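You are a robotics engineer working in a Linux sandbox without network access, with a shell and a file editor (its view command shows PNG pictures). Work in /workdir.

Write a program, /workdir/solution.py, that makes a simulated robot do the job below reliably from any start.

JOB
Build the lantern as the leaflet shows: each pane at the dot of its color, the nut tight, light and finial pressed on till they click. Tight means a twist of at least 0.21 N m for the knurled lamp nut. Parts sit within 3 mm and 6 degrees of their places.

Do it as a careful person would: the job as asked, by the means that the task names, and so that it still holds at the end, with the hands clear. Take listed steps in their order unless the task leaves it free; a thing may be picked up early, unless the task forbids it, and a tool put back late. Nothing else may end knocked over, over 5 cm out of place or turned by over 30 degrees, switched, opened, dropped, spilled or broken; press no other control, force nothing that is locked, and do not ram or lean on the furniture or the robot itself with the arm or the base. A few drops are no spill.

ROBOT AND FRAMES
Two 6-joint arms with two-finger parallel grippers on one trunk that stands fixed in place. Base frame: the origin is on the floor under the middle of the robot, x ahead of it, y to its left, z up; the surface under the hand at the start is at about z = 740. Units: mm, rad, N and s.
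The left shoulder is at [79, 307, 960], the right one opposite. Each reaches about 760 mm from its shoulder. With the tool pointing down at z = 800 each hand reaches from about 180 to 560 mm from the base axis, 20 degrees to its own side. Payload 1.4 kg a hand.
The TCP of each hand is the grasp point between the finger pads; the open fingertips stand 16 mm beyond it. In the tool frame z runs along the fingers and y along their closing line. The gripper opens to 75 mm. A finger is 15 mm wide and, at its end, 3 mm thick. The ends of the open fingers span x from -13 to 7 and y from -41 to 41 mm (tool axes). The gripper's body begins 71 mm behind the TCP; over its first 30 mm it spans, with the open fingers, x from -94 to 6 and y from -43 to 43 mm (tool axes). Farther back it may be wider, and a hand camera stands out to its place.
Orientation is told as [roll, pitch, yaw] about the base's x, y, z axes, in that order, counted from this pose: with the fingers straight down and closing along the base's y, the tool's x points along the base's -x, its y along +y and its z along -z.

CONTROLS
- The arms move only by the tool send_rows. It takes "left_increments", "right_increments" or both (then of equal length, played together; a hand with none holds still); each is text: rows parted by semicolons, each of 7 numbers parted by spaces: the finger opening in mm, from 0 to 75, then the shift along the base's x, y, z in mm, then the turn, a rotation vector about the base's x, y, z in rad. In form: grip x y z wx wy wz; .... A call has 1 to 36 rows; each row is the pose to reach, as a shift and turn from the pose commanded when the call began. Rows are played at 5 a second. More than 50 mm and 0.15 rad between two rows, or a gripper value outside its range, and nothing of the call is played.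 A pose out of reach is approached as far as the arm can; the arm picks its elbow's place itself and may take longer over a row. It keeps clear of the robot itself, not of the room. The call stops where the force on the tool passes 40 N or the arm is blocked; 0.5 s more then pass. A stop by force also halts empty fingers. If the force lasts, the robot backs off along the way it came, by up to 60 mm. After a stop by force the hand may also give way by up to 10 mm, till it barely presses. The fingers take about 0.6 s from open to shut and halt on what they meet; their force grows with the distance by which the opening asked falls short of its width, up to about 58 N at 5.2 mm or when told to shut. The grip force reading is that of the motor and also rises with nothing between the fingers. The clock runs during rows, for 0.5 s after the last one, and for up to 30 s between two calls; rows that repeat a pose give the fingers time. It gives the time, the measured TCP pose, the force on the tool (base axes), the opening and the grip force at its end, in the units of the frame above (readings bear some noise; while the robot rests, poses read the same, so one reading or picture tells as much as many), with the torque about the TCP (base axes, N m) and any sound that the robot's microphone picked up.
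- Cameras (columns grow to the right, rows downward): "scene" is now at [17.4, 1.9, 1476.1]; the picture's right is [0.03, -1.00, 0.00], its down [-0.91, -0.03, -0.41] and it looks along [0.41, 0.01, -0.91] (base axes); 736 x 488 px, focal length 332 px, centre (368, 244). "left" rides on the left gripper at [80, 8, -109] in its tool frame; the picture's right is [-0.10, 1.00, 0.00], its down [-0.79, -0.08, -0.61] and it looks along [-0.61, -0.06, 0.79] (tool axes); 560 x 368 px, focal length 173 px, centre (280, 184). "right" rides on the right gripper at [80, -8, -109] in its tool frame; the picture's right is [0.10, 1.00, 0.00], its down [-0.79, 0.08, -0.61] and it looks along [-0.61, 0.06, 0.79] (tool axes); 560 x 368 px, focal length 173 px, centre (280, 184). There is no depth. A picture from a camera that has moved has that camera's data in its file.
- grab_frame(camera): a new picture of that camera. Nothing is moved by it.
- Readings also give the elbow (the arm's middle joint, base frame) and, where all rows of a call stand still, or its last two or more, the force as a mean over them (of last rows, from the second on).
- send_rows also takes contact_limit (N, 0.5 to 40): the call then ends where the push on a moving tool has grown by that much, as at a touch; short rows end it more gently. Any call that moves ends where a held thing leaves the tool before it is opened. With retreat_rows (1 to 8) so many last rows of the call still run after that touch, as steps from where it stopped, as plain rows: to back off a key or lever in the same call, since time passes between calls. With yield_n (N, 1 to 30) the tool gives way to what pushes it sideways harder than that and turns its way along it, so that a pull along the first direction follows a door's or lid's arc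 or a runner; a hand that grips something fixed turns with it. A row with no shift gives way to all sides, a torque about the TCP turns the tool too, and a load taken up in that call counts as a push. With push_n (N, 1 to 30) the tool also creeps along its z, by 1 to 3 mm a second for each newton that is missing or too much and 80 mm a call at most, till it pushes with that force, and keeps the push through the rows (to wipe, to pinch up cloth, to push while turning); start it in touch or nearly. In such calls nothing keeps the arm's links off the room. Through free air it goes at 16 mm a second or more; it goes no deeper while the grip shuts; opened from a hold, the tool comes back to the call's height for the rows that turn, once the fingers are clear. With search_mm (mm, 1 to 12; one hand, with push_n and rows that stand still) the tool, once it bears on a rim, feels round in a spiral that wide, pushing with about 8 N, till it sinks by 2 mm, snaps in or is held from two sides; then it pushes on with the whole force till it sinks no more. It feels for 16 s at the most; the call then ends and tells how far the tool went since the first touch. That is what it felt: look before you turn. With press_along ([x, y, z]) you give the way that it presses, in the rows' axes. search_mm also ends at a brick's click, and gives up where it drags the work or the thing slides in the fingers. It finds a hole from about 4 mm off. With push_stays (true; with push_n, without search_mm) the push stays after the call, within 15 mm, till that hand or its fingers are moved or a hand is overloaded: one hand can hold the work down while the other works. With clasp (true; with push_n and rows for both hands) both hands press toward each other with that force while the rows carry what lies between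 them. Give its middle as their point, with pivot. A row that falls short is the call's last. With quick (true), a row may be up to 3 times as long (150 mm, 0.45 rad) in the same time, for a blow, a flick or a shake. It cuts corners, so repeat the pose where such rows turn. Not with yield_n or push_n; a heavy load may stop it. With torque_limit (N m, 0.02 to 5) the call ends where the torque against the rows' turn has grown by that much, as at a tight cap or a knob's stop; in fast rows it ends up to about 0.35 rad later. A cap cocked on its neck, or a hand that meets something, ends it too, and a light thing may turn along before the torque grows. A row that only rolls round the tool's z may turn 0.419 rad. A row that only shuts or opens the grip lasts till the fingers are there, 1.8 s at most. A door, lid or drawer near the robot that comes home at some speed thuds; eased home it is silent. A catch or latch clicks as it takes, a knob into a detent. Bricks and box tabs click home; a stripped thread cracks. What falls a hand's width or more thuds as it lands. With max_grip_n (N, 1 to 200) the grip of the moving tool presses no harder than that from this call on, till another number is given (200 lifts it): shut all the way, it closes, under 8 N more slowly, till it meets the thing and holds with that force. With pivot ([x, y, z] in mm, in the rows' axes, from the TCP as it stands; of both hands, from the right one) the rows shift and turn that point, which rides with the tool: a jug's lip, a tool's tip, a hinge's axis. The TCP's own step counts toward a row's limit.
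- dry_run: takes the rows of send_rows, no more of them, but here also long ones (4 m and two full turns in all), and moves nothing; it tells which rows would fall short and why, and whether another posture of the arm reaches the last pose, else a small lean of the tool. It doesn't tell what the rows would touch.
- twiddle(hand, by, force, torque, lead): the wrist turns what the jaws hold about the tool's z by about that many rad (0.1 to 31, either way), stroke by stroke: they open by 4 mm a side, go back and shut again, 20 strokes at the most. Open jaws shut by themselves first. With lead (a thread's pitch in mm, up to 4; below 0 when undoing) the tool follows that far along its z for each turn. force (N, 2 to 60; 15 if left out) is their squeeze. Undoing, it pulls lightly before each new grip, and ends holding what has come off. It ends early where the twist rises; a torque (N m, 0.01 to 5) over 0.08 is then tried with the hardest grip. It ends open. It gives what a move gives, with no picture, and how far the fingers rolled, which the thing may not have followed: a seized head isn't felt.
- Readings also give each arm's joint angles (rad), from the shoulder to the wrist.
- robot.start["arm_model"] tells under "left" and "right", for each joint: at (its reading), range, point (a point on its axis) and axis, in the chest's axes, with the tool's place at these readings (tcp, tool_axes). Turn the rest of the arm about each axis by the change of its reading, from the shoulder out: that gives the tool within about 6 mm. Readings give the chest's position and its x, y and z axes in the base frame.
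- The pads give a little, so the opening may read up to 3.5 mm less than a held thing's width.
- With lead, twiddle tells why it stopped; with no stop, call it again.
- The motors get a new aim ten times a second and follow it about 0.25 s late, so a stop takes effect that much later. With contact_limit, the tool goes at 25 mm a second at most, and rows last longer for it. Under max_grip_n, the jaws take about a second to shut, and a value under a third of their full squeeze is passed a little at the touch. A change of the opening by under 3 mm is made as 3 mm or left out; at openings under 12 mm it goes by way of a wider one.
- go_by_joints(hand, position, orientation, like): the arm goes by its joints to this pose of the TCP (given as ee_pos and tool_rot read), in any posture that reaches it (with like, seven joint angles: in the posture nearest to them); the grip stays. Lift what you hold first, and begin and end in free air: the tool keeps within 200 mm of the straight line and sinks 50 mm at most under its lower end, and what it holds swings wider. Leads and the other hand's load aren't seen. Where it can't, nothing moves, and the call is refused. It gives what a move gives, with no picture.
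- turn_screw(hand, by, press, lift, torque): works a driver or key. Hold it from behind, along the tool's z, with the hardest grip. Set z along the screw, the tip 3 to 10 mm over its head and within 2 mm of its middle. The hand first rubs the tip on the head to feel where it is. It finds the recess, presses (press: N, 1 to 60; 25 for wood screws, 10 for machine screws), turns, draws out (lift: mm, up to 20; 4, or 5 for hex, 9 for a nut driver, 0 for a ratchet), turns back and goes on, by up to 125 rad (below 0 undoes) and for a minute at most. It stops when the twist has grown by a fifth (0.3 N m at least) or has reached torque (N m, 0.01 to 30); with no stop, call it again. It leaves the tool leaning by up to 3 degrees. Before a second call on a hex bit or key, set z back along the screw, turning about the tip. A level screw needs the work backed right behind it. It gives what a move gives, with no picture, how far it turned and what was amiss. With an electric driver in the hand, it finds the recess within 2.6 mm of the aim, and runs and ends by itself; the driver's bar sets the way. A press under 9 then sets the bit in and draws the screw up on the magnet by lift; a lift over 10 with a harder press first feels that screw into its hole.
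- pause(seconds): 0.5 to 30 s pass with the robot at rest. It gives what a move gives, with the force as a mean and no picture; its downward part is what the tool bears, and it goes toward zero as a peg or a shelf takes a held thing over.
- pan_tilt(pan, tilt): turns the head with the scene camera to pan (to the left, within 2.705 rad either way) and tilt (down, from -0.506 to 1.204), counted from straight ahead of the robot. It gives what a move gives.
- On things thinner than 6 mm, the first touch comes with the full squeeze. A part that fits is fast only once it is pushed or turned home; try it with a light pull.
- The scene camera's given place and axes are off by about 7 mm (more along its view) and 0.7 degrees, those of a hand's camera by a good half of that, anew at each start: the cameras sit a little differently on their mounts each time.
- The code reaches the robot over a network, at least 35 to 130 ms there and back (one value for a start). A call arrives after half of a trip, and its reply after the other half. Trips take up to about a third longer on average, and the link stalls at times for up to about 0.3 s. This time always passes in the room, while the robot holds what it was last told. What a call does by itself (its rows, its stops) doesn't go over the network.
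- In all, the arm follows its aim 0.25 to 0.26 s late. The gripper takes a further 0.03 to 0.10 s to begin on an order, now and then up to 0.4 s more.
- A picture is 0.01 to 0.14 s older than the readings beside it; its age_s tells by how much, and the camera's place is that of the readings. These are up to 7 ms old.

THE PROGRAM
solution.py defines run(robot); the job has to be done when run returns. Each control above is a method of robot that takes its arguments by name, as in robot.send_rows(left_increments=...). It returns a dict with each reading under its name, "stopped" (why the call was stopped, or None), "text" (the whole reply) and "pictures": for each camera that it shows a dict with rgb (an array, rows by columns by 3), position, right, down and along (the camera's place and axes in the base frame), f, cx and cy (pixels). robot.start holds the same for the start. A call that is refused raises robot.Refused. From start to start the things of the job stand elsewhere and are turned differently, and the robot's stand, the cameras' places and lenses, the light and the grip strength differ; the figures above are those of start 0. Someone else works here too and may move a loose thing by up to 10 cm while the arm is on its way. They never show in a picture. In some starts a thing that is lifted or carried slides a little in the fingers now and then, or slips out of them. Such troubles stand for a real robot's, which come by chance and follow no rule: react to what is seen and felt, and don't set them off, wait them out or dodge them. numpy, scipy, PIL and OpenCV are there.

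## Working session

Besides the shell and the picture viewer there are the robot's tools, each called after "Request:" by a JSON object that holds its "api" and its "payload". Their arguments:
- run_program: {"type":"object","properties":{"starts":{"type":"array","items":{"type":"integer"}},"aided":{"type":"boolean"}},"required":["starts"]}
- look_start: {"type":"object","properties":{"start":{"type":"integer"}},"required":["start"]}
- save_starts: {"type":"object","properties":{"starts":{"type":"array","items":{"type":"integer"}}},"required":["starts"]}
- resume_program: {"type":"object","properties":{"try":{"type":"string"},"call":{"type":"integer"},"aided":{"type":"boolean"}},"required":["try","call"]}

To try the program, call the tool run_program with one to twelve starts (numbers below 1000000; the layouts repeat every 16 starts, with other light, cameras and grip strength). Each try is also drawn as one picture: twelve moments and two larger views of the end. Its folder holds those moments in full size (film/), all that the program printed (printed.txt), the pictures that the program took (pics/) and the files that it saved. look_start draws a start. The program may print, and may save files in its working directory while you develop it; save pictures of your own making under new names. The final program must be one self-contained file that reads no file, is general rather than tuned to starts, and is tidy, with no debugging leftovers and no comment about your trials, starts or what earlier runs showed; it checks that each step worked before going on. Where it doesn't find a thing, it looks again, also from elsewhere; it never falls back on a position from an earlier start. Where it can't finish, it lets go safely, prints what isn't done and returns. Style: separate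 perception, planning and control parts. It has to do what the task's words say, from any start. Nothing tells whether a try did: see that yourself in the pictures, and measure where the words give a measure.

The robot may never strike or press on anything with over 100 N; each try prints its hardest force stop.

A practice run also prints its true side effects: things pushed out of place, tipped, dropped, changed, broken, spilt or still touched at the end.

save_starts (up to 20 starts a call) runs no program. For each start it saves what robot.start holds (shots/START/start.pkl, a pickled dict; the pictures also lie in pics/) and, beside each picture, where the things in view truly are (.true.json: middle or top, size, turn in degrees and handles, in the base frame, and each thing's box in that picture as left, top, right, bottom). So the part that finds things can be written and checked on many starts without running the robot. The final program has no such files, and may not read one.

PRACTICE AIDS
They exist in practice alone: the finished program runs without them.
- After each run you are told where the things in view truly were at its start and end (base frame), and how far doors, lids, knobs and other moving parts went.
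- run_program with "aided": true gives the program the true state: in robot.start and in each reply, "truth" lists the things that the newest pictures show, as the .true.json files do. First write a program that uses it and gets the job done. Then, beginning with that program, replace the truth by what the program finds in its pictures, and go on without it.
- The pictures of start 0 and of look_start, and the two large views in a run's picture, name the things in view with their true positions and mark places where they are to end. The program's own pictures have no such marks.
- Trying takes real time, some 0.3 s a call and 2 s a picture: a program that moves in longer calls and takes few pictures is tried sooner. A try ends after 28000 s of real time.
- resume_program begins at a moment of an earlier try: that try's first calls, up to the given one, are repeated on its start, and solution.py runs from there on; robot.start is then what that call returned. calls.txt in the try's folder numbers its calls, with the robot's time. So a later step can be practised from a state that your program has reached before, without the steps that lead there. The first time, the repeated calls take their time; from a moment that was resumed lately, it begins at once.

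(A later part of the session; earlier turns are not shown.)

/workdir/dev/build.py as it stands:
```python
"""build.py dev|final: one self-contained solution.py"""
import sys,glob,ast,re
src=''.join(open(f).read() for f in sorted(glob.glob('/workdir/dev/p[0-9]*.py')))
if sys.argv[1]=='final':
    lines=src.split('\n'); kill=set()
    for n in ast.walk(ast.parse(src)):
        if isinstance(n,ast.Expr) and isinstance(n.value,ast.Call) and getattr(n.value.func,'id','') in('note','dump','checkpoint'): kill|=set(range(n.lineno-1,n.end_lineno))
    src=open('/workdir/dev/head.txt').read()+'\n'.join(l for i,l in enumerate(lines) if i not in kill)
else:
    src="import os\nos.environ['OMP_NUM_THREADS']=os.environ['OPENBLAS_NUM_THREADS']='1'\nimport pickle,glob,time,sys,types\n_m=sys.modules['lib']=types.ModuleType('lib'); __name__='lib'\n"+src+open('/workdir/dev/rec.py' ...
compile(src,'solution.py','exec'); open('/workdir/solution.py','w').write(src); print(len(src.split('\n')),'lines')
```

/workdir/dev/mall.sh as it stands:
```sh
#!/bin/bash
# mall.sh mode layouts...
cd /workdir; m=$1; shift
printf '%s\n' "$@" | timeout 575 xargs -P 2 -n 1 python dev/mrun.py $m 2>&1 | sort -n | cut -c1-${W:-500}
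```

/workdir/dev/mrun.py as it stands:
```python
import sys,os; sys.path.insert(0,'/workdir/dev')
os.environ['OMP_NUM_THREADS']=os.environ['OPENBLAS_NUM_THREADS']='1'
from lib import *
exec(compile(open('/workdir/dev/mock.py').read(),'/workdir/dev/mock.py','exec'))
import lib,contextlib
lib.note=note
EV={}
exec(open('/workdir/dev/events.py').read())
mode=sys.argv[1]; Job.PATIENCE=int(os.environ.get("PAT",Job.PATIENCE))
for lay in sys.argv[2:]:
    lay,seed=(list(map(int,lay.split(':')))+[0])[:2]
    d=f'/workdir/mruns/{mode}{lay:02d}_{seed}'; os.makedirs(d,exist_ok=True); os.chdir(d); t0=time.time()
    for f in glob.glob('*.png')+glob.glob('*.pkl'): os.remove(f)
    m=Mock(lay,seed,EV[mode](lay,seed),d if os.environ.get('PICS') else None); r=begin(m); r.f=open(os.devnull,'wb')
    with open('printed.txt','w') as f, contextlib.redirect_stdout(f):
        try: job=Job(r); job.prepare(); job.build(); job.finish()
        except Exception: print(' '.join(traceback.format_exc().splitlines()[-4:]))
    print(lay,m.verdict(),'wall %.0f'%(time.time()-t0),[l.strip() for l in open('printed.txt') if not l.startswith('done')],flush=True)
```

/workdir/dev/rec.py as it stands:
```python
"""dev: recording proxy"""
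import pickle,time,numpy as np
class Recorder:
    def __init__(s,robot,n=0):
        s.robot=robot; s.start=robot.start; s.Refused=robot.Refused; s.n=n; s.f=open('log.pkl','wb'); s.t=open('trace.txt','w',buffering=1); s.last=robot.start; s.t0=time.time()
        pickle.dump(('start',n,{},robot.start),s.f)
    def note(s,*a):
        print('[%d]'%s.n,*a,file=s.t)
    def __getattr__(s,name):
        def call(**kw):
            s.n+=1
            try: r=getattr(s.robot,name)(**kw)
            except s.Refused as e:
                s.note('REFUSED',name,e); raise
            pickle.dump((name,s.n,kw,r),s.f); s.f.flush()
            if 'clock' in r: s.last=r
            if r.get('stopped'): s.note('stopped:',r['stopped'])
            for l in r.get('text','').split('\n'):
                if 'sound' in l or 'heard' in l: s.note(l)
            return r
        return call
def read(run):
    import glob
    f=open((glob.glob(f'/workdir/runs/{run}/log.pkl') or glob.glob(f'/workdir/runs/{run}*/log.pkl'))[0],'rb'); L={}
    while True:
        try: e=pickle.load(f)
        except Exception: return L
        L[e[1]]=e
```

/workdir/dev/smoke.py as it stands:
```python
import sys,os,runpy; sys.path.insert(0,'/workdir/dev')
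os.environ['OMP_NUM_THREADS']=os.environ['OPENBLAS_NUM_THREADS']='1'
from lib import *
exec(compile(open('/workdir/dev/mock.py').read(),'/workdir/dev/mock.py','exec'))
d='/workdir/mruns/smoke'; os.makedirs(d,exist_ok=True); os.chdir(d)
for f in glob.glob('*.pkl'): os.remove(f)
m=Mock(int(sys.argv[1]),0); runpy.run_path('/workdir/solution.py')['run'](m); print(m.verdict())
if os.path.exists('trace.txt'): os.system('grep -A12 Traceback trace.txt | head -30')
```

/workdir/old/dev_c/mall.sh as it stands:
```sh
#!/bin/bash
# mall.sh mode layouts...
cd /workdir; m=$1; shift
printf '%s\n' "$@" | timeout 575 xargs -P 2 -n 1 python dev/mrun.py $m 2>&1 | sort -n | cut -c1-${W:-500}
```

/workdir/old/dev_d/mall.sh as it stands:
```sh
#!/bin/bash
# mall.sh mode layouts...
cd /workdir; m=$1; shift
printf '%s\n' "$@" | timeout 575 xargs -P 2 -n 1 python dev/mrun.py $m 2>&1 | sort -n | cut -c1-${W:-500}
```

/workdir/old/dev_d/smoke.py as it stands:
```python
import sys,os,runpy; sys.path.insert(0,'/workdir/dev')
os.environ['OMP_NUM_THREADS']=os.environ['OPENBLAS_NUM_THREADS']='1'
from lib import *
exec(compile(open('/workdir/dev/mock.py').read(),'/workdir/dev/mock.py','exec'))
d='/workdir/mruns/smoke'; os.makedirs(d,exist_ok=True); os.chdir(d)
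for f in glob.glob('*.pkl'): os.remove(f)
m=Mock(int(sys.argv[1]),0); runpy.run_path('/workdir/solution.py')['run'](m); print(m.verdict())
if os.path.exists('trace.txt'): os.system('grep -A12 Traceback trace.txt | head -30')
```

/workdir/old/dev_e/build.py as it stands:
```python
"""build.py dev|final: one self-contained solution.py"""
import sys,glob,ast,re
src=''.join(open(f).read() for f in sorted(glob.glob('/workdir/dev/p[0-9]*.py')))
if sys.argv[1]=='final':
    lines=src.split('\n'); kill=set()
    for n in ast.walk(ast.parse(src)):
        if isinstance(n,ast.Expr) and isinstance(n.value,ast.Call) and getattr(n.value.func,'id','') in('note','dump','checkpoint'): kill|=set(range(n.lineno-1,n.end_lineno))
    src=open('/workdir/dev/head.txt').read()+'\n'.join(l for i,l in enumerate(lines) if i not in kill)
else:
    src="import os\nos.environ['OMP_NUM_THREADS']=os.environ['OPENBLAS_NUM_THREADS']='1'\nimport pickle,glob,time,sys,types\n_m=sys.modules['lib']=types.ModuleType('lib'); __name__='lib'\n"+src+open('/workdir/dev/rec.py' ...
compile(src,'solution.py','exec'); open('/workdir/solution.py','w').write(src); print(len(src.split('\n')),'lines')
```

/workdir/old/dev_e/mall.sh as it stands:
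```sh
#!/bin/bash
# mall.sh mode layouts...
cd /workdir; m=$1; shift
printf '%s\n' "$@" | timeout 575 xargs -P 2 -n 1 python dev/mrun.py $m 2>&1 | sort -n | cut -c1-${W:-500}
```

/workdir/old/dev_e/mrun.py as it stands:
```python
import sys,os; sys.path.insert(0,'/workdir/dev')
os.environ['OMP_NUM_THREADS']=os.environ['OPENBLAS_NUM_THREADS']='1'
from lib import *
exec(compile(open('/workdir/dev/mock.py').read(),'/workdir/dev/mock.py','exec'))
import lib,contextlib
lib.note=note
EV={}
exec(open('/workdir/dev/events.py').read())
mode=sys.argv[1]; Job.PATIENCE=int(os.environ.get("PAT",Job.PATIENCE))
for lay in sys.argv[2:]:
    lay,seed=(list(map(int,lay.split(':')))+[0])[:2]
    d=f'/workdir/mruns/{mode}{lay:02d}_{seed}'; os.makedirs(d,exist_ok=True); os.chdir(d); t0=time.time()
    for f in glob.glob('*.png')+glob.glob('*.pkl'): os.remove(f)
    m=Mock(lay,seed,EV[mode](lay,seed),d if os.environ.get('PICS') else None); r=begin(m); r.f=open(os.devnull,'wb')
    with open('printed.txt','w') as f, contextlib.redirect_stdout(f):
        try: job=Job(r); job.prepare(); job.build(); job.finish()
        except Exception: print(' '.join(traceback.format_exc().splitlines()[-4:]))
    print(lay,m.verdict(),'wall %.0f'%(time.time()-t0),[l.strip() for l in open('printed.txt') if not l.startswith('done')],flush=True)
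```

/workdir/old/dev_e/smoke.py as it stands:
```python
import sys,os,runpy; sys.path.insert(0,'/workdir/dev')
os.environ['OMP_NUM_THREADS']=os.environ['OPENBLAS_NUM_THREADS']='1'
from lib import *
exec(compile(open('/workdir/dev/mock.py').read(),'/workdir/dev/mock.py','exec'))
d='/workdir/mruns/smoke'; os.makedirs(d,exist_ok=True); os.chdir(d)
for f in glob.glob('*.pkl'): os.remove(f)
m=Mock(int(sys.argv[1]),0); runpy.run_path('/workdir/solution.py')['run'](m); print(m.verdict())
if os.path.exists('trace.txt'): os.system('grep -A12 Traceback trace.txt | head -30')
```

```bash
cd /workdir; W=330 dev/mall.sh n 0 1 2 4 5 6 7 8 9 11 12 13 14 15
```

```text
0 missing [] tq 0.31 clock 837 cpu 53 calls 441 pics 192 problems 2 ['collision left -1.2 thing 7 [ 240. -104.  756.]', 'collision left -1.2 thing 8 [366.   5. 898.]'] wall 77 ['the lantern is built']
1 missing [] tq 0.30 clock 820 cpu 49 calls 436 pics 188 problems 1 ['collision left -1.2 thing 0 [416. -31. 883.]'] wall 74 ['the lantern is built']
2 missing [] tq 0.31 clock 852 cpu 45 calls 452 pics 195 problems 0 [] wall 67 ['the lantern is built']
4 missing [] tq 0.31 clock 835 cpu 44 calls 441 pics 190 problems 0 [] wall 66 ['the lantern is built']
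5 missing [] tq 0.31 clock 886 cpu 47 calls 473 pics 204 problems 0 [] wall 72 ['the lantern is built']
6 missing [] tq 0.30 clock 846 cpu 43 calls 450 pics 195 problems 0 [] wall 65 ['the lantern is built']
7 missing [] tq 0.31 clock 869 cpu 46 calls 464 pics 199 problems 0 [] wall 69 ['the lantern is built']
8 missing [] tq 0.31 clock 837 cpu 48 calls 442 pics 192 problems 0 [] wall 72 ['the lantern is built']
9 missing [] tq 0.30 clock 849 cpu 47 calls 449 pics 193 problems 1 ['collision left -1.1 thing 0 [412. -36. 883.]'] wall 70 ['the lantern is built']
11 missing [] tq 0.31 clock 877 cpu 50 calls 466 pics 201 problems 0 [] wall 75 ['the lantern is built']
12 missing [] tq 0.31 clock 853 cpu 45 calls 442 pics 186 problems 0 [] wall 68 ['the lantern is built']
13 missing [] tq 0.31 clock 820 cpu 46 calls 432 pics 188 problems 2 ['collision right -1.1 thing 5 [318. -59. 756.]', 'collision right -1.1 thing 8 [364. 100. 898.]'] wall 69 ['the lantern is built']
14 missing [] tq 0.31 clock 869 cpu 54 calls 461 pics 201 problems 0 [] wall 82 ['the lantern is built']
15 missing [] tq 0.30 clock 831 cpu 53 calls 432 pics 186 problems 1 ['collision left -1.1 thing 0 [410. -26. 883.]'] wall 79 ['the lantern is built']
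```

```bash
cd /workdir; cp -r dev old/dev_f; python dev/build.py dev; python dev/smoke.py 12 2>&1 | tail -2
```

```text
2695 lines
the lantern is built
missing [] tq 0.31 clock 857 cpu 50 calls 442 pics 186 problems 0 []
```

Request:
{"api": "run_program", "payload": {"starts": [28,29,30,31,32,33,34,35,36,37,38,42]}}

```text
start 28: the program ran to its end; ended at 1230 s after 642 calls; force stops 0; side effects: none; picture: runs/032_start28/film.png
truly, at the start (base frame, mm): diffuser tube middle [387.0, -487.0, 770.0], turned -168.0 degrees; lantern post middle [541.0, 204.0, 807.0], turned -116.0 degrees; lantern post middle [519.0, 160.0, 807.0], turned -116.0 degrees; lantern post middle [498.0, 117.0, 807.0], turned -116.0 degrees; lantern post middle [584.0, 182.0, 807.0], turned -116.0 degrees; lantern post middle [562.0, 139.0, 807.0], turned -116.0 degrees; lantern post middle [541.0, 96.0, 807.0], turned -116.0 degrees; red resin pane middle [477.0, -393.0, 793.0], turned -11.0 degrees; orange resin pane middle [495.0, -292.0, 793.0], turned -11.0 degrees; yellow resin pane middle [464.0, -459.0, 793.0], turned -11.0 degrees; green resin pane middle [483.0, -359.0, 793.0], turned -11.0 degrees; blue resin pane middle [470.0, -426.0, 793.0], turned -11.0 degrees; purple resin pane middle [489.0, -326.0, 793.0], turned -11.0 degrees; lantern roof middle [341.0, 223.0, 751.0], turned -34.0 degrees; roof cap middle [344.0, -400.0, 745.0], turned 139.0 degrees; resin bead middle [655.0, -337.0, 749.0], turned 133.0 degrees
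truly, at the end (base frame, mm): lantern post middle [357.0, -55.0, 807.0], turned -90.0 degrees; lantern post middle [416.0, -157.0, 807.0], turned 150.0 degrees; lantern post middle [416.0, -21.0, 807.0], turned -150.0 degrees; lantern post middle [357.0, -123.0, 807.0], turned -149.0 degrees; green resin pane middle [387.0, -38.0, 811.0], turned 30.0 degrees; blue resin pane middle [357.0, -89.0, 811.0], turned 90.0 degrees; purple resin pane middle [387.0, -141.0, 811.0], turned -30.0 degrees; lantern roof middle [416.0, -89.0, 871.0], turned -90.0 degrees; roof cap middle [416.0, -89.0, 887.0], turned -146.0 degrees; resin bead middle [416.0, -89.0, 912.0], turned -117.0 degrees; knurled lamp nut middle [416.0, -89.0, 897.0], turned 38.0 degrees; brass finial middle [416.0, -89.0, 937.0], turned -99.0 degrees; minute hand middle [346.0, 535.0, 759.0], turned -90.0 degrees; hour hand middle [336.0, 573.0, 759.0], turned -90.0 degrees; peg board middle [342.0, 585.0, 749.0], turned -90.0 degrees; pane holder middle [480.0, -376.0, 752.0], turned -100.0 degrees
done: light
done: tube
trouble: the fingers do not get round the post
done: post
done: pane
done: roof
done: cap
done: nut
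trouble: the fingers do not get round the bead
trouble: the fingers do not get round the bead
trouble: the fingers do not get round the bead
done: bead
done: finial
the lantern is built

start 29: the program ran to its end; ended at 1194 s after 637 calls; force stops 0; side effects: none; picture: runs/032_start29/film.png
truly, at the start (base frame, mm): diffuser tube middle [556.0, -291.0, 770.0], turned -149.0 degrees; lantern post middle [457.0, 369.0, 807.0], turned -118.0 degrees; lantern post middle [434.0, 326.0, 807.0], turned -118.0 degrees; lantern post middle [412.0, 284.0, 807.0], turned -118.0 degrees; lantern post middle [499.0, 346.0, 807.0], turned -118.0 degrees; lantern post middle [477.0, 304.0, 807.0], turned -118.0 degrees; lantern post middle [454.0, 261.0, 807.0], turned -118.0 degrees; red resin pane middle [459.0, -138.0, 793.0], turned -13.0 degrees; orange resin pane middle [483.0, -39.0, 793.0], turned -13.0 degrees; yellow resin pane middle [443.0, -204.0, 793.0], turned -13.0 degrees; green resin pane middle [467.0, -105.0, 793.0], turned -13.0 degrees; blue resin pane middle [451.0, -171.0, 793.0], turned -13.0 degrees; purple resin pane middle [475.0, -72.0, 793.0], turned -13.0 degrees; lantern roof middle [259.0, 399.0, 751.0], turned -1.0 degrees; roof cap middle [319.0, -49.0, 745.0], turned -177.0 degrees; resin bead middle [288.0, -154.0, 749.0], turned -56.0 degrees
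truly, at the end (base frame, mm): lantern post middle [308.0, 77.0, 807.0], turned -150.0 degrees; lantern post middle [367.0, 43.0, 807.0], turned -90.0 degrees; lantern post middle [367.0, 179.0, 807.0], turned -150.0 degrees; lantern post middle [308.0, 145.0, 807.0], turned 150.0 degrees; lantern post middle [426.0, 77.0, 807.0], turned -150.0 degrees; red resin pane middle [397.0, 60.0, 811.0], turned 30.0 degrees; blue resin pane middle [309.0, 111.0, 811.0], turned 90.0 degrees; purple resin pane middle [337.0, 60.0, 811.0], turned -31.0 degrees; lantern roof middle [366.0, 111.0, 871.0], turned -90.0 degrees; roof cap middle [367.0, 111.0, 887.0], turned -163.0 degrees; resin bead middle [367.0, 112.0, 912.0], turned -54.0 degrees; knurled lamp nut middle [367.0, 111.0, 897.0], turned -8.0 degrees; brass finial middle [367.0, 111.0, 937.0], turned -126.0 degrees; post holder middle [459.0, 315.0, 752.0], turned -118.0 degrees; center cap middle [266.0, 699.0, 761.0], turned -90.0 degrees; minute hand middle [296.0, 735.0, 759.0], turned -90.0 degrees
done: light
done: tube
done: post
trouble: the fingers do not get round the pane
done: pane
done: roof
done: cap
done: nut
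done: bead
done: finial
the lantern is built

start 30: the program ran to its end; ended at 1263 s after 654 calls; force stops 0; side effects: none; picture: runs/032_start30/film.png
truly, at the start (base frame, mm): diffuser tube middle [232.0, -269.0, 770.0], turned 32.0 degrees; lantern post middle [496.0, 345.0, 807.0], turned -97.0 degrees; lantern post middle [490.0, 297.0, 807.0], turned -97.0 degrees; lantern post middle [484.0, 249.0, 807.0], turned -97.0 degrees; lantern post middle [544.0, 339.0, 807.0], turned -97.0 degrees; lantern post middle [538.0, 291.0, 807.0], turned -97.0 degrees; lantern post middle [532.0, 243.0, 807.0], turned -97.0 degrees; red resin pane middle [538.0, -188.0, 793.0], turned -10.0 degrees; orange resin pane middle [556.0, -87.0, 793.0], turned -10.0 degrees; yellow resin pane middle [526.0, -255.0, 793.0], turned -10.0 degrees; green resin pane middle [544.0, -154.0, 793.0], turned -10.0 degrees; blue resin pane middle [532.0, -221.0, 793.0], turned -10.0 degrees; purple resin pane middle [550.0, -121.0, 793.0], turned -10.0 degrees; lantern roof middle [335.0, 391.0, 751.0], turned -15.0 degrees; roof cap middle [317.0, -363.0, 745.0], turned -87.0 degrees; resin bead middle [242.0, 204.0, 749.0], turned -29.0 degrees
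truly, at the end (base frame, mm): lantern post middle [418.0, 130.0, 807.0], turned -149.0 degrees; lantern post middle [477.0, 29.0, 807.0], turned -149.0 degrees; lantern post middle [359.0, 96.0, 807.0], turned -89.0 degrees; lantern post middle [359.0, 28.0, 807.0], turned -149.0 degrees; lantern post middle [418.0, -6.0, 807.0], turned -89.0 degrees; red resin pane middle [448.0, 12.0, 811.0], turned 31.0 degrees; green resin pane middle [388.0, 113.0, 811.0], turned 30.0 degrees; blue resin pane middle [358.0, 62.0, 811.0], turned 90.0 degrees; purple resin pane middle [388.0, 11.0, 811.0], turned -30.0 degrees; lantern roof middle [418.0, 62.0, 871.0], turned -90.0 degrees; roof cap middle [418.0, 62.0, 887.0], turned 19.0 degrees; resin bead middle [418.0, 62.0, 912.0], turned 17.0 degrees; knurled lamp nut middle [418.0, 62.0, 897.0], turned -96.0 degrees; brass finial middle [418.0, 62.0, 937.0], turned -119.0 degrees; center cap middle [316.0, 649.0, 761.0], turned -90.0 degrees; minute hand middle [346.0, 685.0, 759.0], turned -90.0 degrees
done: light
trouble: the tube has left the left hand
done: tube
done: post
done: pane
done: roof
trouble: the cap is not where it was
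done: cap
done: nut
done: bead
done: finial
the lantern is built

start 31: the program ran to its end; ended at 1025 s after 549 calls; force stops 0; side effects: none; picture: runs/032_start31/film.png
truly, at the start (base frame, mm): diffuser tube middle [608.0, -266.0, 770.0], turned 54.0 degrees; lantern post middle [472.0, 250.0, 807.0], turned -91.0 degrees; lantern post middle [471.0, 202.0, 807.0], turned -91.0 degrees; lantern post middle [470.0, 154.0, 807.0], turned -91.0 degrees; lantern post middle [520.0, 249.0, 807.0], turned -91.0 degrees; lantern post middle [519.0, 201.0, 807.0], turned -91.0 degrees; lantern post middle [518.0, 153.0, 807.0], turned -91.0 degrees; red resin pane middle [495.0, -302.0, 793.0], turned 0.0 degrees; orange resin pane middle [495.0, -200.0, 793.0], turned 0.0 degrees; yellow resin pane middle [495.0, -370.0, 793.0], turned 0.0 degrees; green resin pane middle [495.0, -268.0, 793.0], turned 0.0 degrees; blue resin pane middle [495.0, -336.0, 793.0], turned 0.0 degrees; purple resin pane middle [495.0, -234.0, 793.0], turned 0.0 degrees; lantern roof middle [315.0, 186.0, 751.0], turned -134.0 degrees; roof cap middle [262.0, -329.0, 745.0], turned -134.0 degrees; resin bead middle [234.0, -67.0, 749.0], turned 173.0 degrees
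truly, at the end (base frame, mm): diffuser tube middle [416.0, -38.0, 810.0], turned 26.0 degrees; lantern post middle [357.0, -73.0, 807.0], turned -149.0 degrees; lantern post middle [475.0, -71.0, 807.0], turned -28.0 degrees; lantern post middle [417.0, -106.0, 807.0], turned -88.0 degrees; lantern post middle [414.0, 30.0, 807.0], turned -28.0 degrees; lantern post middle [356.0, -5.0, 807.0], turned -88.0 degrees; red resin pane middle [495.0, -302.0, 793.0], turned 0.0 degrees; orange resin pane middle [495.0, -200.0, 793.0], turned 0.0 degrees; yellow resin pane middle [548.0, -370.0, 787.0], turned -180.0 degrees; green resin pane middle [495.0, -268.0, 793.0], turned 0.0 degrees; blue resin pane middle [495.0, -336.0, 793.0], turned 0.0 degrees; purple resin pane middle [495.0, -234.0, 793.0], turned 0.0 degrees; lantern roof middle [416.0, -38.0, 871.0], turned -149.0 degrees; roof cap middle [415.0, -38.0, 887.0], turned -132.0 degrees; resin bead middle [416.0, -38.0, 912.0], turned -126.0 degrees; lantern light middle [416.0, -38.0, 775.0], turned 1.0 degrees
done: light
done: tube
trouble: the fingers do not get round the post
trouble: the fingers do not get round the post
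done: post
trouble: the pane has shifted in the hand
trouble: the pane is not where it was
trouble: no hand can bring a pane to its place
trouble: no hand can bring a pane to its place
done: roof
done: cap
done: nut
done: bead
done: finial
not done: pane, pane, pane, pane, pane, pane

start 32: the program ran to its end; ended at 1400 s after 690 calls; force stops 0; side effects: none; picture: runs/032_start32/film.png
truly, at the start (base frame, mm): diffuser tube middle [516.0, -374.0, 770.0], turned 14.0 degrees; lantern post middle [415.0, 251.0, 807.0], turned -75.0 degrees; lantern post middle [427.0, 204.0, 807.0], turned -75.0 degrees; lantern post middle [439.0, 158.0, 807.0], turned -75.0 degrees; lantern post middle [461.0, 263.0, 807.0], turned -75.0 degrees; lantern post middle [473.0, 217.0, 807.0], turned -75.0 degrees; lantern post middle [486.0, 170.0, 807.0], turned -75.0 degrees; red resin pane middle [437.0, -234.0, 793.0], turned 12.0 degrees; orange resin pane middle [416.0, -134.0, 793.0], turned 12.0 degrees; yellow resin pane middle [452.0, -300.0, 793.0], turned 12.0 degrees; green resin pane middle [430.0, -200.0, 793.0], turned 12.0 degrees; blue resin pane middle [445.0, -267.0, 793.0], turned 12.0 degrees; purple resin pane middle [423.0, -167.0, 793.0], turned 12.0 degrees; lantern roof middle [257.0, 257.0, 751.0], turned -31.0 degrees; roof cap middle [239.0, -102.0, 745.0], turned -145.0 degrees; resin bead middle [402.0, -376.0, 749.0], turned -157.0 degrees
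truly, at the end (base frame, mm): lantern post middle [367.0, -58.0, 807.0], turned -90.0 degrees; lantern post middle [308.0, -24.0, 807.0], turned -150.0 degrees; lantern post middle [425.0, -24.0, 807.0], turned -150.0 degrees; lantern post middle [367.0, 78.0, 807.0], turned -150.0 degrees; lantern post middle [308.0, 44.0, 807.0], turned -90.0 degrees; red resin pane middle [396.0, -41.0, 811.0], turned 30.0 degrees; blue resin pane middle [307.0, 10.0, 811.0], turned 90.0 degrees; purple resin pane middle [338.0, -42.0, 811.0], turned -30.0 degrees; lantern roof middle [366.0, 10.0, 871.0], turned -30.0 degrees; roof cap middle [367.0, 10.0, 887.0], turned -176.0 degrees; resin bead middle [366.0, 11.0, 912.0], turned -118.0 degrees; knurled lamp nut middle [367.0, 10.0, 897.0], turned 171.0 degrees; brass finial middle [367.0, 10.0, 937.0], turned -103.0 degrees; center cap middle [266.0, 599.0, 761.0], turned -90.0 degrees; minute hand middle [296.0, 635.0, 759.0], turned -90.0 degrees; hour hand middle [286.0, 673.0, 759.0], turned -90.0 degrees
done: light
done: tube
done: post
done: pane
done: roof
done: cap
done: nut
done: bead
done: finial
the lantern is built

start 33: the program ran to its end; ended at 1157 s after 623 calls; force stops 0; side effects: none; picture: runs/032_start33/film.png
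truly, at the start (base frame, mm): diffuser tube middle [473.0, -449.0, 770.0], turned -84.0 degrees; lantern post middle [475.0, 232.0, 807.0], turned -87.0 degrees; lantern post middle [478.0, 184.0, 807.0], turned -87.0 degrees; lantern post middle [481.0, 136.0, 807.0], turned -87.0 degrees; lantern post middle [523.0, 235.0, 807.0], turned -87.0 degrees; lantern post middle [526.0, 187.0, 807.0], turned -87.0 degrees; lantern post middle [529.0, 139.0, 807.0], turned -87.0 degrees; red resin pane middle [483.0, -275.0, 793.0], turned 0.0 degrees; orange resin pane middle [482.0, -173.0, 793.0], turned 0.0 degrees; yellow resin pane middle [483.0, -343.0, 793.0], turned 0.0 degrees; green resin pane middle [483.0, -241.0, 793.0], turned 0.0 degrees; blue resin pane middle [483.0, -309.0, 793.0], turned 0.0 degrees; purple resin pane middle [482.0, -207.0, 793.0], turned 0.0 degrees; lantern roof middle [329.0, 199.0, 751.0], turned -18.0 degrees; roof cap middle [586.0, -361.0, 745.0], turned 127.0 degrees; resin bead middle [277.0, -59.0, 749.0], turned 76.0 degrees
truly, at the end (base frame, mm): lantern post middle [358.0, -74.0, 807.0], turned -150.0 degrees; lantern post middle [476.0, -5.0, 807.0], turned -90.0 degrees; lantern post middle [476.0, -74.0, 807.0], turned -30.0 degrees; lantern post middle [417.0, -107.0, 807.0], turned -90.0 degrees; lantern post middle [417.0, 28.0, 807.0], turned -30.0 degrees; lantern post middle [358.0, -5.0, 807.0], turned -90.0 degrees; green resin pane middle [387.0, 11.0, 811.0], turned 30.0 degrees; blue resin pane middle [358.0, -40.0, 811.0], turned 91.0 degrees; purple resin pane middle [387.0, -91.0, 811.0], turned -30.0 degrees; lantern roof middle [417.0, -39.0, 871.0], turned -31.0 degrees; roof cap middle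 [416.0, -39.0, 887.0], turned 143.0 degrees; resin bead middle [417.0, -40.0, 912.0], turned 20.0 degrees; knurled lamp nut middle [417.0, -39.0, 897.0], turned -50.0 degrees; brass finial middle [417.0, -39.0, 937.0], turned -127.0 degrees; center cap middle [316.0, 549.0, 761.0], turned -90.0 degrees; minute hand middle [346.0, 585.0, 759.0], turned -90.0 degrees
done: light
done: tube
done: post
done: pane
done: roof
trouble: the fingers do not get round the cap
trouble: the fingers do not get round the cap
done: cap
done: nut
done: bead
trouble: the finial is not where it was
trouble: the fingers do not get round the finial
trouble: the fingers do not get round the finial
done: finial
the lantern is built

start 34: the program ran to its end; ended at 1598 s after 830 calls; force stops 0; side effects: none; picture: runs/032_start34/film.png
truly, at the start (base frame, mm): diffuser tube middle [236.0, -234.0, 770.0], turned -177.0 degrees; lantern post middle [491.0, 266.0, 807.0], turned -98.0 degrees; lantern post middle [484.0, 218.0, 807.0], turned -98.0 degrees; lantern post middle [476.0, 171.0, 807.0], turned -98.0 degrees; lantern post middle [538.0, 259.0, 807.0], turned -98.0 degrees; lantern post middle [531.0, 211.0, 807.0], turned -98.0 degrees; lantern post middle [524.0, 164.0, 807.0], turned -98.0 degrees; red resin pane middle [452.0, -266.0, 793.0], turned 19.0 degrees; orange resin pane middle [420.0, -170.0, 793.0], turned 19.0 degrees; yellow resin pane middle [474.0, -330.0, 793.0], turned 19.0 degrees; green resin pane middle [442.0, -234.0, 793.0], turned 19.0 degrees; blue resin pane middle [463.0, -298.0, 793.0], turned 19.0 degrees; purple resin pane middle [431.0, -202.0, 793.0], turned 19.0 degrees; lantern roof middle [319.0, 281.0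, 751.0], turned 162.0 degrees; roof cap middle [591.0, 22.0, 745.0], turned 167.0 degrees; resin bead middle [370.0, -415.0, 749.0], turned 154.0 degrees
truly, at the end (base frame, mm): lantern post middle [477.0, -27.0, 807.0], turned -150.0 degrees; lantern post middle [418.0, -61.0, 807.0], turned -90.0 degrees; lantern post middle [360.0, 42.0, 807.0], turned -91.0 degrees; lantern post middle [359.0, -26.0, 807.0], turned -151.0 degrees; lantern post middle [419.0, 76.0, 807.0], turned -150.0 degrees; red resin pane middle [447.0, -44.0, 811.0], turned 30.0 degrees; green resin pane middle [390.0, 58.0, 811.0], turned 30.0 degrees; blue resin pane middle [360.0, 8.0, 811.0], turned 90.0 degrees; purple resin pane middle [388.0, -44.0, 811.0], turned -30.0 degrees; lantern roof middle [418.0, 7.0, 871.0], turned 30.0 degrees; roof cap middle [419.0, 8.0, 887.0], turned 141.0 degrees; resin bead middle [419.0, 8.0, 912.0], turned -156.0 degrees; knurled lamp nut middle [419.0, 8.0, 897.0], turned 3.0 degrees; brass finial middle [418.0, 7.0, 937.0], turned -119.0 degrees; minute hand middle [346.0, 635.0, 759.0], turned -90.0 degrees; pane holder middle [447.0, -250.0, 752.0], turned -71.0 degrees
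done: light
trouble: the fingers do not get round the tube
done: tube
done: post
trouble: the pane does not go in
done: pane
done: roof
trouble: the fingers do not get round the cap
trouble: the fingers do not get round the cap
done: cap
done: nut
done: bead
done: finial
the lantern is built

start 35: the program ran to its end; ended at 1394 s after 744 calls; force stops 0; side effects: none; picture: runs/032_start35/film.png
truly, at the start (base frame, mm): diffuser tube middle [256.0, 72.0, 770.0], turned 62.0 degrees; lantern post middle [456.0, 362.0, 807.0], turned -78.0 degrees; lantern post middle [466.0, 316.0, 807.0], turned -78.0 degrees; lantern post middle [476.0, 269.0, 807.0], turned -78.0 degrees; lantern post middle [503.0, 373.0, 807.0], turned -78.0 degrees; lantern post middle [513.0, 326.0, 807.0], turned -78.0 degrees; lantern post middle [523.0, 279.0, 807.0], turned -78.0 degrees; red resin pane middle [533.0, -238.0, 793.0], turned 20.0 degrees; orange resin pane middle [498.0, -142.0, 793.0], turned 20.0 degrees; yellow resin pane middle [555.0, -303.0, 793.0], turned 20.0 degrees; green resin pane middle [521.0, -206.0, 793.0], turned 20.0 degrees; blue resin pane middle [544.0, -270.0, 793.0], turned 20.0 degrees; purple resin pane middle [510.0, -174.0, 793.0], turned 20.0 degrees; lantern roof middle [307.0, 418.0, 751.0], turned 118.0 degrees; roof cap middle [329.0, -203.0, 745.0], turned 118.0 degrees; resin bead middle [264.0, 162.0, 749.0], turned -143.0 degrees
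truly, at the end (base frame, mm): lantern post middle [475.0, 26.0, 807.0], turned -150.0 degrees; lantern post middle [357.0, 93.0, 807.0], turned -90.0 degrees; lantern post middle [416.0, -8.0, 807.0], turned -90.0 degrees; lantern post middle [357.0, 25.0, 807.0], turned -30.0 degrees; lantern post middle [416.0, 127.0, 807.0], turned -150.0 degrees; red resin pane middle [446.0, 9.0, 811.0], turned 30.0 degrees; blue resin pane middle [357.0, 59.0, 811.0], turned 90.0 degrees; purple resin pane middle [386.0, 8.0, 811.0], turned -30.0 degrees; lantern roof middle [416.0, 59.0, 871.0], turned 31.0 degrees; roof cap middle [416.0, 59.0, 887.0], turned 169.0 degrees; resin bead middle [416.0, 59.0, 912.0], turned -141.0 degrees; knurled lamp nut middle [416.0, 60.0, 897.0], turned 7.0 degrees; brass finial middle [416.0, 60.0, 937.0], turned -121.0 degrees; center cap middle [316.0, 649.0, 761.0], turned -90.0 degrees; post holder middle [492.0, 320.0, 752.0], turned -78.0 degrees; minute hand middle [346.0, 685.0, 759.0], turned -90.0 degrees
done: light
done: tube
done: post
done: pane
done: roof
done: cap
done: nut
done: bead
done: finial
the lantern is built

start 36: the program ran to its end; ended at 1147 s after 604 calls; force stops 0; side effects: none; picture: runs/032_start36/film.png
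truly, at the start (base frame, mm): diffuser tube middle [591.0, 133.0, 770.0], turned -160.0 degrees; lantern post middle [543.0, 358.0, 807.0], turned -125.0 degrees; lantern post middle [515.0, 319.0, 807.0], turned -125.0 degrees; lantern post middle [488.0, 280.0, 807.0], turned -125.0 degrees; lantern post middle [582.0, 331.0, 807.0], turned -125.0 degrees; lantern post middle [555.0, 292.0, 807.0], turned -125.0 degrees; lantern post middle [527.0, 252.0, 807.0], turned -125.0 degrees; red resin pane middle [502.0, -149.0, 793.0], turned 1.0 degrees; orange resin pane middle [500.0, -48.0, 793.0], turned 1.0 degrees; yellow resin pane middle [504.0, -217.0, 793.0], turned 1.0 degrees; green resin pane middle [501.0, -115.0, 793.0], turned 1.0 degrees; blue resin pane middle [503.0, -183.0, 793.0], turned 1.0 degrees; purple resin pane middle [500.0, -82.0, 793.0], turned 1.0 degrees; lantern roof middle [350.0, 362.0, 751.0], turned -175.0 degrees; roof cap middle [369.0, -280.0, 745.0], turned 77.0 degrees; resin bead middle [233.0, -187.0, 749.0], turned -109.0 degrees
truly, at the end (base frame, mm): lantern post middle [417.0, 180.0, 807.0], turned -150.0 degrees; lantern post middle [477.0, 78.0, 807.0], turned -150.0 degrees; lantern post middle [358.0, 145.0, 807.0], turned 151.0 degrees; lantern post middle [359.0, 77.0, 807.0], turned -150.0 degrees; lantern post middle [418.0, 43.0, 807.0], turned -90.0 degrees; red resin pane middle [448.0, 61.0, 811.0], turned 31.0 degrees; blue resin pane middle [358.0, 111.0, 811.0], turned 90.0 degrees; purple resin pane middle [389.0, 60.0, 811.0], turned -29.0 degrees; lantern roof middle [418.0, 112.0, 871.0], turned 91.0 degrees; roof cap middle [418.0, 112.0, 887.0], turned 128.0 degrees; resin bead middle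 [417.0, 111.0, 912.0], turned -164.0 degrees; knurled lamp nut middle [417.0, 112.0, 897.0], turned -37.0 degrees; brass finial middle [417.0, 112.0, 937.0], turned -92.0 degrees; center cap middle [316.0, 699.0, 761.0], turned -90.0 degrees; post holder middle [538.0, 305.0, 752.0], turned -125.0 degrees; minute hand middle [346.0, 735.0, 759.0], turned -90.0 degrees
done: light
done: tube
done: post
trouble: the fingers do not get round the pane
trouble: the fingers do not get round the pane
done: pane
done: roof
done: cap
done: nut
done: bead
done: finial
the lantern is built

start 37: the program ran to its end; ended at 1045 s after 583 calls; force stops 0; side effects: none; picture: runs/032_start37/film.png
truly, at the start (base frame, mm): diffuser tube middle [574.0, -101.0, 770.0], turned -59.0 degrees; lantern post middle [541.0, 192.0, 807.0], turned -88.0 degrees; lantern post middle [543.0, 144.0, 807.0], turned -88.0 degrees; lantern post middle [545.0, 96.0, 807.0], turned -88.0 degrees; lantern post middle [588.0, 194.0, 807.0], turned -88.0 degrees; lantern post middle [590.0, 146.0, 807.0], turned -88.0 degrees; lantern post middle [592.0, 98.0, 807.0], turned -88.0 degrees; red resin pane middle [520.0, -265.0, 793.0], turned 4.0 degrees; orange resin pane middle [514.0, -163.0, 793.0], turned 4.0 degrees; yellow resin pane middle [525.0, -333.0, 793.0], turned 4.0 degrees; green resin pane middle [518.0, -231.0, 793.0], turned 4.0 degrees; blue resin pane middle [523.0, -299.0, 793.0], turned 4.0 degrees; purple resin pane middle [516.0, -197.0, 793.0], turned 4.0 degrees; lantern roof middle [342.0, 292.0, 751.0], turned 21.0 degrees; roof cap middle [282.0, -360.0, 745.0], turned -90.0 degrees; resin bead middle [291.0, -141.0, 749.0], turned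 -10.0 degrees
truly, at the end (base frame, mm): lantern post middle [419.0, -56.0, 807.0], turned -89.0 degrees; lantern post middle [358.0, 46.0, 807.0], turned -90.0 degrees; lantern post middle [477.0, -21.0, 807.0], turned -29.0 degrees; lantern post middle [417.0, 81.0, 807.0], turned -149.0 degrees; lantern post middle [359.0, -23.0, 807.0], turned -149.0 degrees; red resin pane middle [447.0, -38.0, 811.0], turned 31.0 degrees; green resin pane middle [387.0, 63.0, 811.0], turned 31.0 degrees; blue resin pane middle [359.0, 12.0, 811.0], turned 91.0 degrees; purple resin pane middle [389.0, -40.0, 811.0], turned -29.0 degrees; lantern roof middle [417.0, 12.0, 871.0], turned -29.0 degrees; roof cap middle [417.0, 12.0, 887.0], turned 16.0 degrees; resin bead middle [417.0, 12.0, 912.0], turned -18.0 degrees; knurled lamp nut middle [418.0, 13.0, 897.0], turned -8.0 degrees; brass finial middle [418.0, 13.0, 937.0], turned 89.0 degrees; center cap middle [316.0, 599.0, 761.0], turned -90.0 degrees; minute hand middle [346.0, 635.0, 759.0], turned -90.0 degrees
done: light
done: tube
trouble: the fingers do not get round the post
done: post
done: pane
done: roof
done: cap
done: nut
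done: bead
trouble: the finial is not where it was
trouble: the fingers do not get round the finial
done: finial
the lantern is built

start 38: the program ran to its end; ended at 1211 s after 618 calls; force stops 0; side effects: none; picture: runs/032_start38/film.png
truly, at the start (base frame, mm): diffuser tube middle [270.0, -396.0, 770.0], turned -165.0 degrees; lantern post middle [473.0, 252.0, 807.0], turned -54.0 degrees; lantern post middle [501.0, 213.0, 807.0], turned -54.0 degrees; lantern post middle [529.0, 174.0, 807.0], turned -54.0 degrees; lantern post middle [512.0, 280.0, 807.0], turned -54.0 degrees; lantern post middle [540.0, 241.0, 807.0], turned -54.0 degrees; lantern post middle [568.0, 202.0, 807.0], turned -54.0 degrees; red resin pane middle [519.0, -269.0, 793.0], turned -3.0 degrees; orange resin pane middle [525.0, -167.0, 793.0], turned -3.0 degrees; yellow resin pane middle [515.0, -337.0, 793.0], turned -3.0 degrees; green resin pane middle [521.0, -235.0, 793.0], turned -3.0 degrees; blue resin pane middle [517.0, -303.0, 793.0], turned -3.0 degrees; purple resin pane middle [523.0, -201.0, 793.0], turned -3.0 degrees; lantern roof middle [308.0, 264.0, 751.0], turned -111.0 degrees; roof cap middle [250.0, -14.0, 745.0], turned -58.0 degrees; resin bead middle [283.0, -77.0, 749.0], turned -164.0 degrees
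truly, at the end (base frame, mm): lantern post middle [478.0, -21.0, 807.0], turned -149.0 degrees; lantern post middle [360.0, 46.0, 807.0], turned -90.0 degrees; lantern post middle [420.0, -56.0, 807.0], turned -89.0 degrees; lantern post middle [360.0, -23.0, 807.0], turned -149.0 degrees; lantern post middle [418.0, 80.0, 807.0], turned -29.0 degrees; red resin pane middle [449.0, -39.0, 811.0], turned 30.0 degrees; blue resin pane middle [361.0, 12.0, 811.0], turned 90.0 degrees; purple resin pane middle [390.0, -39.0, 811.0], turned -29.0 degrees; lantern roof middle [419.0, 12.0, 871.0], turned -90.0 degrees; roof cap middle [419.0, 12.0, 887.0], turned -90.0 degrees; resin bead middle [419.0, 12.0, 912.0], turned -162.0 degrees; knurled lamp nut middle [419.0, 12.0, 897.0], turned 33.0 degrees; brass finial middle [419.0, 12.0, 937.0], turned -113.0 degrees; center cap middle [316.0, 599.0, 761.0], turned -90.0 degrees; minute hand middle [346.0, 635.0, 759.0], turned -90.0 degrees; hour hand middle [336.0, 673.0, 759.0], turned -90.0 degrees
done: light
trouble: the tube is not where it was
done: tube
trouble: the fingers do not get round the post
done: post
done: pane
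done: roof
done: cap
done: nut
done: bead
done: finial
the lantern is built

start 42: the program ran to its end; ended at 1277 s after 652 calls; force stops 0; side effects: none; picture: runs/032_start42/film.png
truly, at the start (base frame, mm): diffuser tube middle [200.0, -137.0, 770.0], turned 112.0 degrees; lantern post middle [473.0, 183.0, 807.0], turned -115.0 degrees; lantern post middle [452.0, 140.0, 807.0], turned -115.0 degrees; lantern post middle [432.0, 96.0, 807.0], turned -115.0 degrees; lantern post middle [516.0, 163.0, 807.0], turned -115.0 degrees; lantern post middle [496.0, 119.0, 807.0], turned -115.0 degrees; lantern post middle [475.0, 76.0, 807.0], turned -115.0 degrees; red resin pane middle [504.0, -329.0, 793.0], turned 12.0 degrees; orange resin pane middle [482.0, -229.0, 793.0], turned 12.0 degrees; yellow resin pane middle [518.0, -396.0, 793.0], turned 12.0 degrees; green resin pane middle [497.0, -296.0, 793.0], turned 12.0 degrees; blue resin pane middle [511.0, -362.0, 793.0], turned 12.0 degrees; purple resin pane middle [489.0, -263.0, 793.0], turned 12.0 degrees; lantern roof middle [301.0, 263.0, 751.0], turned -86.0 degrees; roof cap middle [188.0, -348.0, 745.0], turned 111.0 degrees; resin bead middle [276.0, -436.0, 749.0], turned 15.0 degrees
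truly, at the end (base frame, mm): lantern post middle [307.0, -57.0, 807.0], turned 150.0 degrees; lantern post middle [367.0, -159.0, 807.0], turned -90.0 degrees; lantern post middle [366.0, -23.0, 807.0], turned -150.0 degrees; lantern post middle [308.0, -125.0, 807.0], turned -150.0 degrees; lantern post middle [425.0, -125.0, 807.0], turned -150.0 degrees; green resin pane middle [336.0, -41.0, 811.0], turned 30.0 degrees; blue resin pane middle [307.0, -91.0, 811.0], turned 91.0 degrees; purple resin pane middle [337.0, -143.0, 811.0], turned -30.0 degrees; lantern roof middle [366.0, -91.0, 871.0], turned 151.0 degrees; roof cap middle [366.0, -91.0, 887.0], turned -99.0 degrees; resin bead middle [367.0, -90.0, 912.0], turned 120.0 degrees; knurled lamp nut middle [366.0, -91.0, 897.0], turned -149.0 degrees; brass finial middle [366.0, -91.0, 937.0], turned -109.0 degrees; center cap middle [266.0, 499.0, 761.0], turned -90.0 degrees; minute hand middle [296.0, 535.0, 759.0], turned -90.0 degrees; hour hand middle [286.0, 573.0, 759.0], turned -90.0 degrees
done: light
done: tube
done: post
done: pane
done: roof
done: cap
done: nut
done: bead
done: finial
the lantern is built
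```

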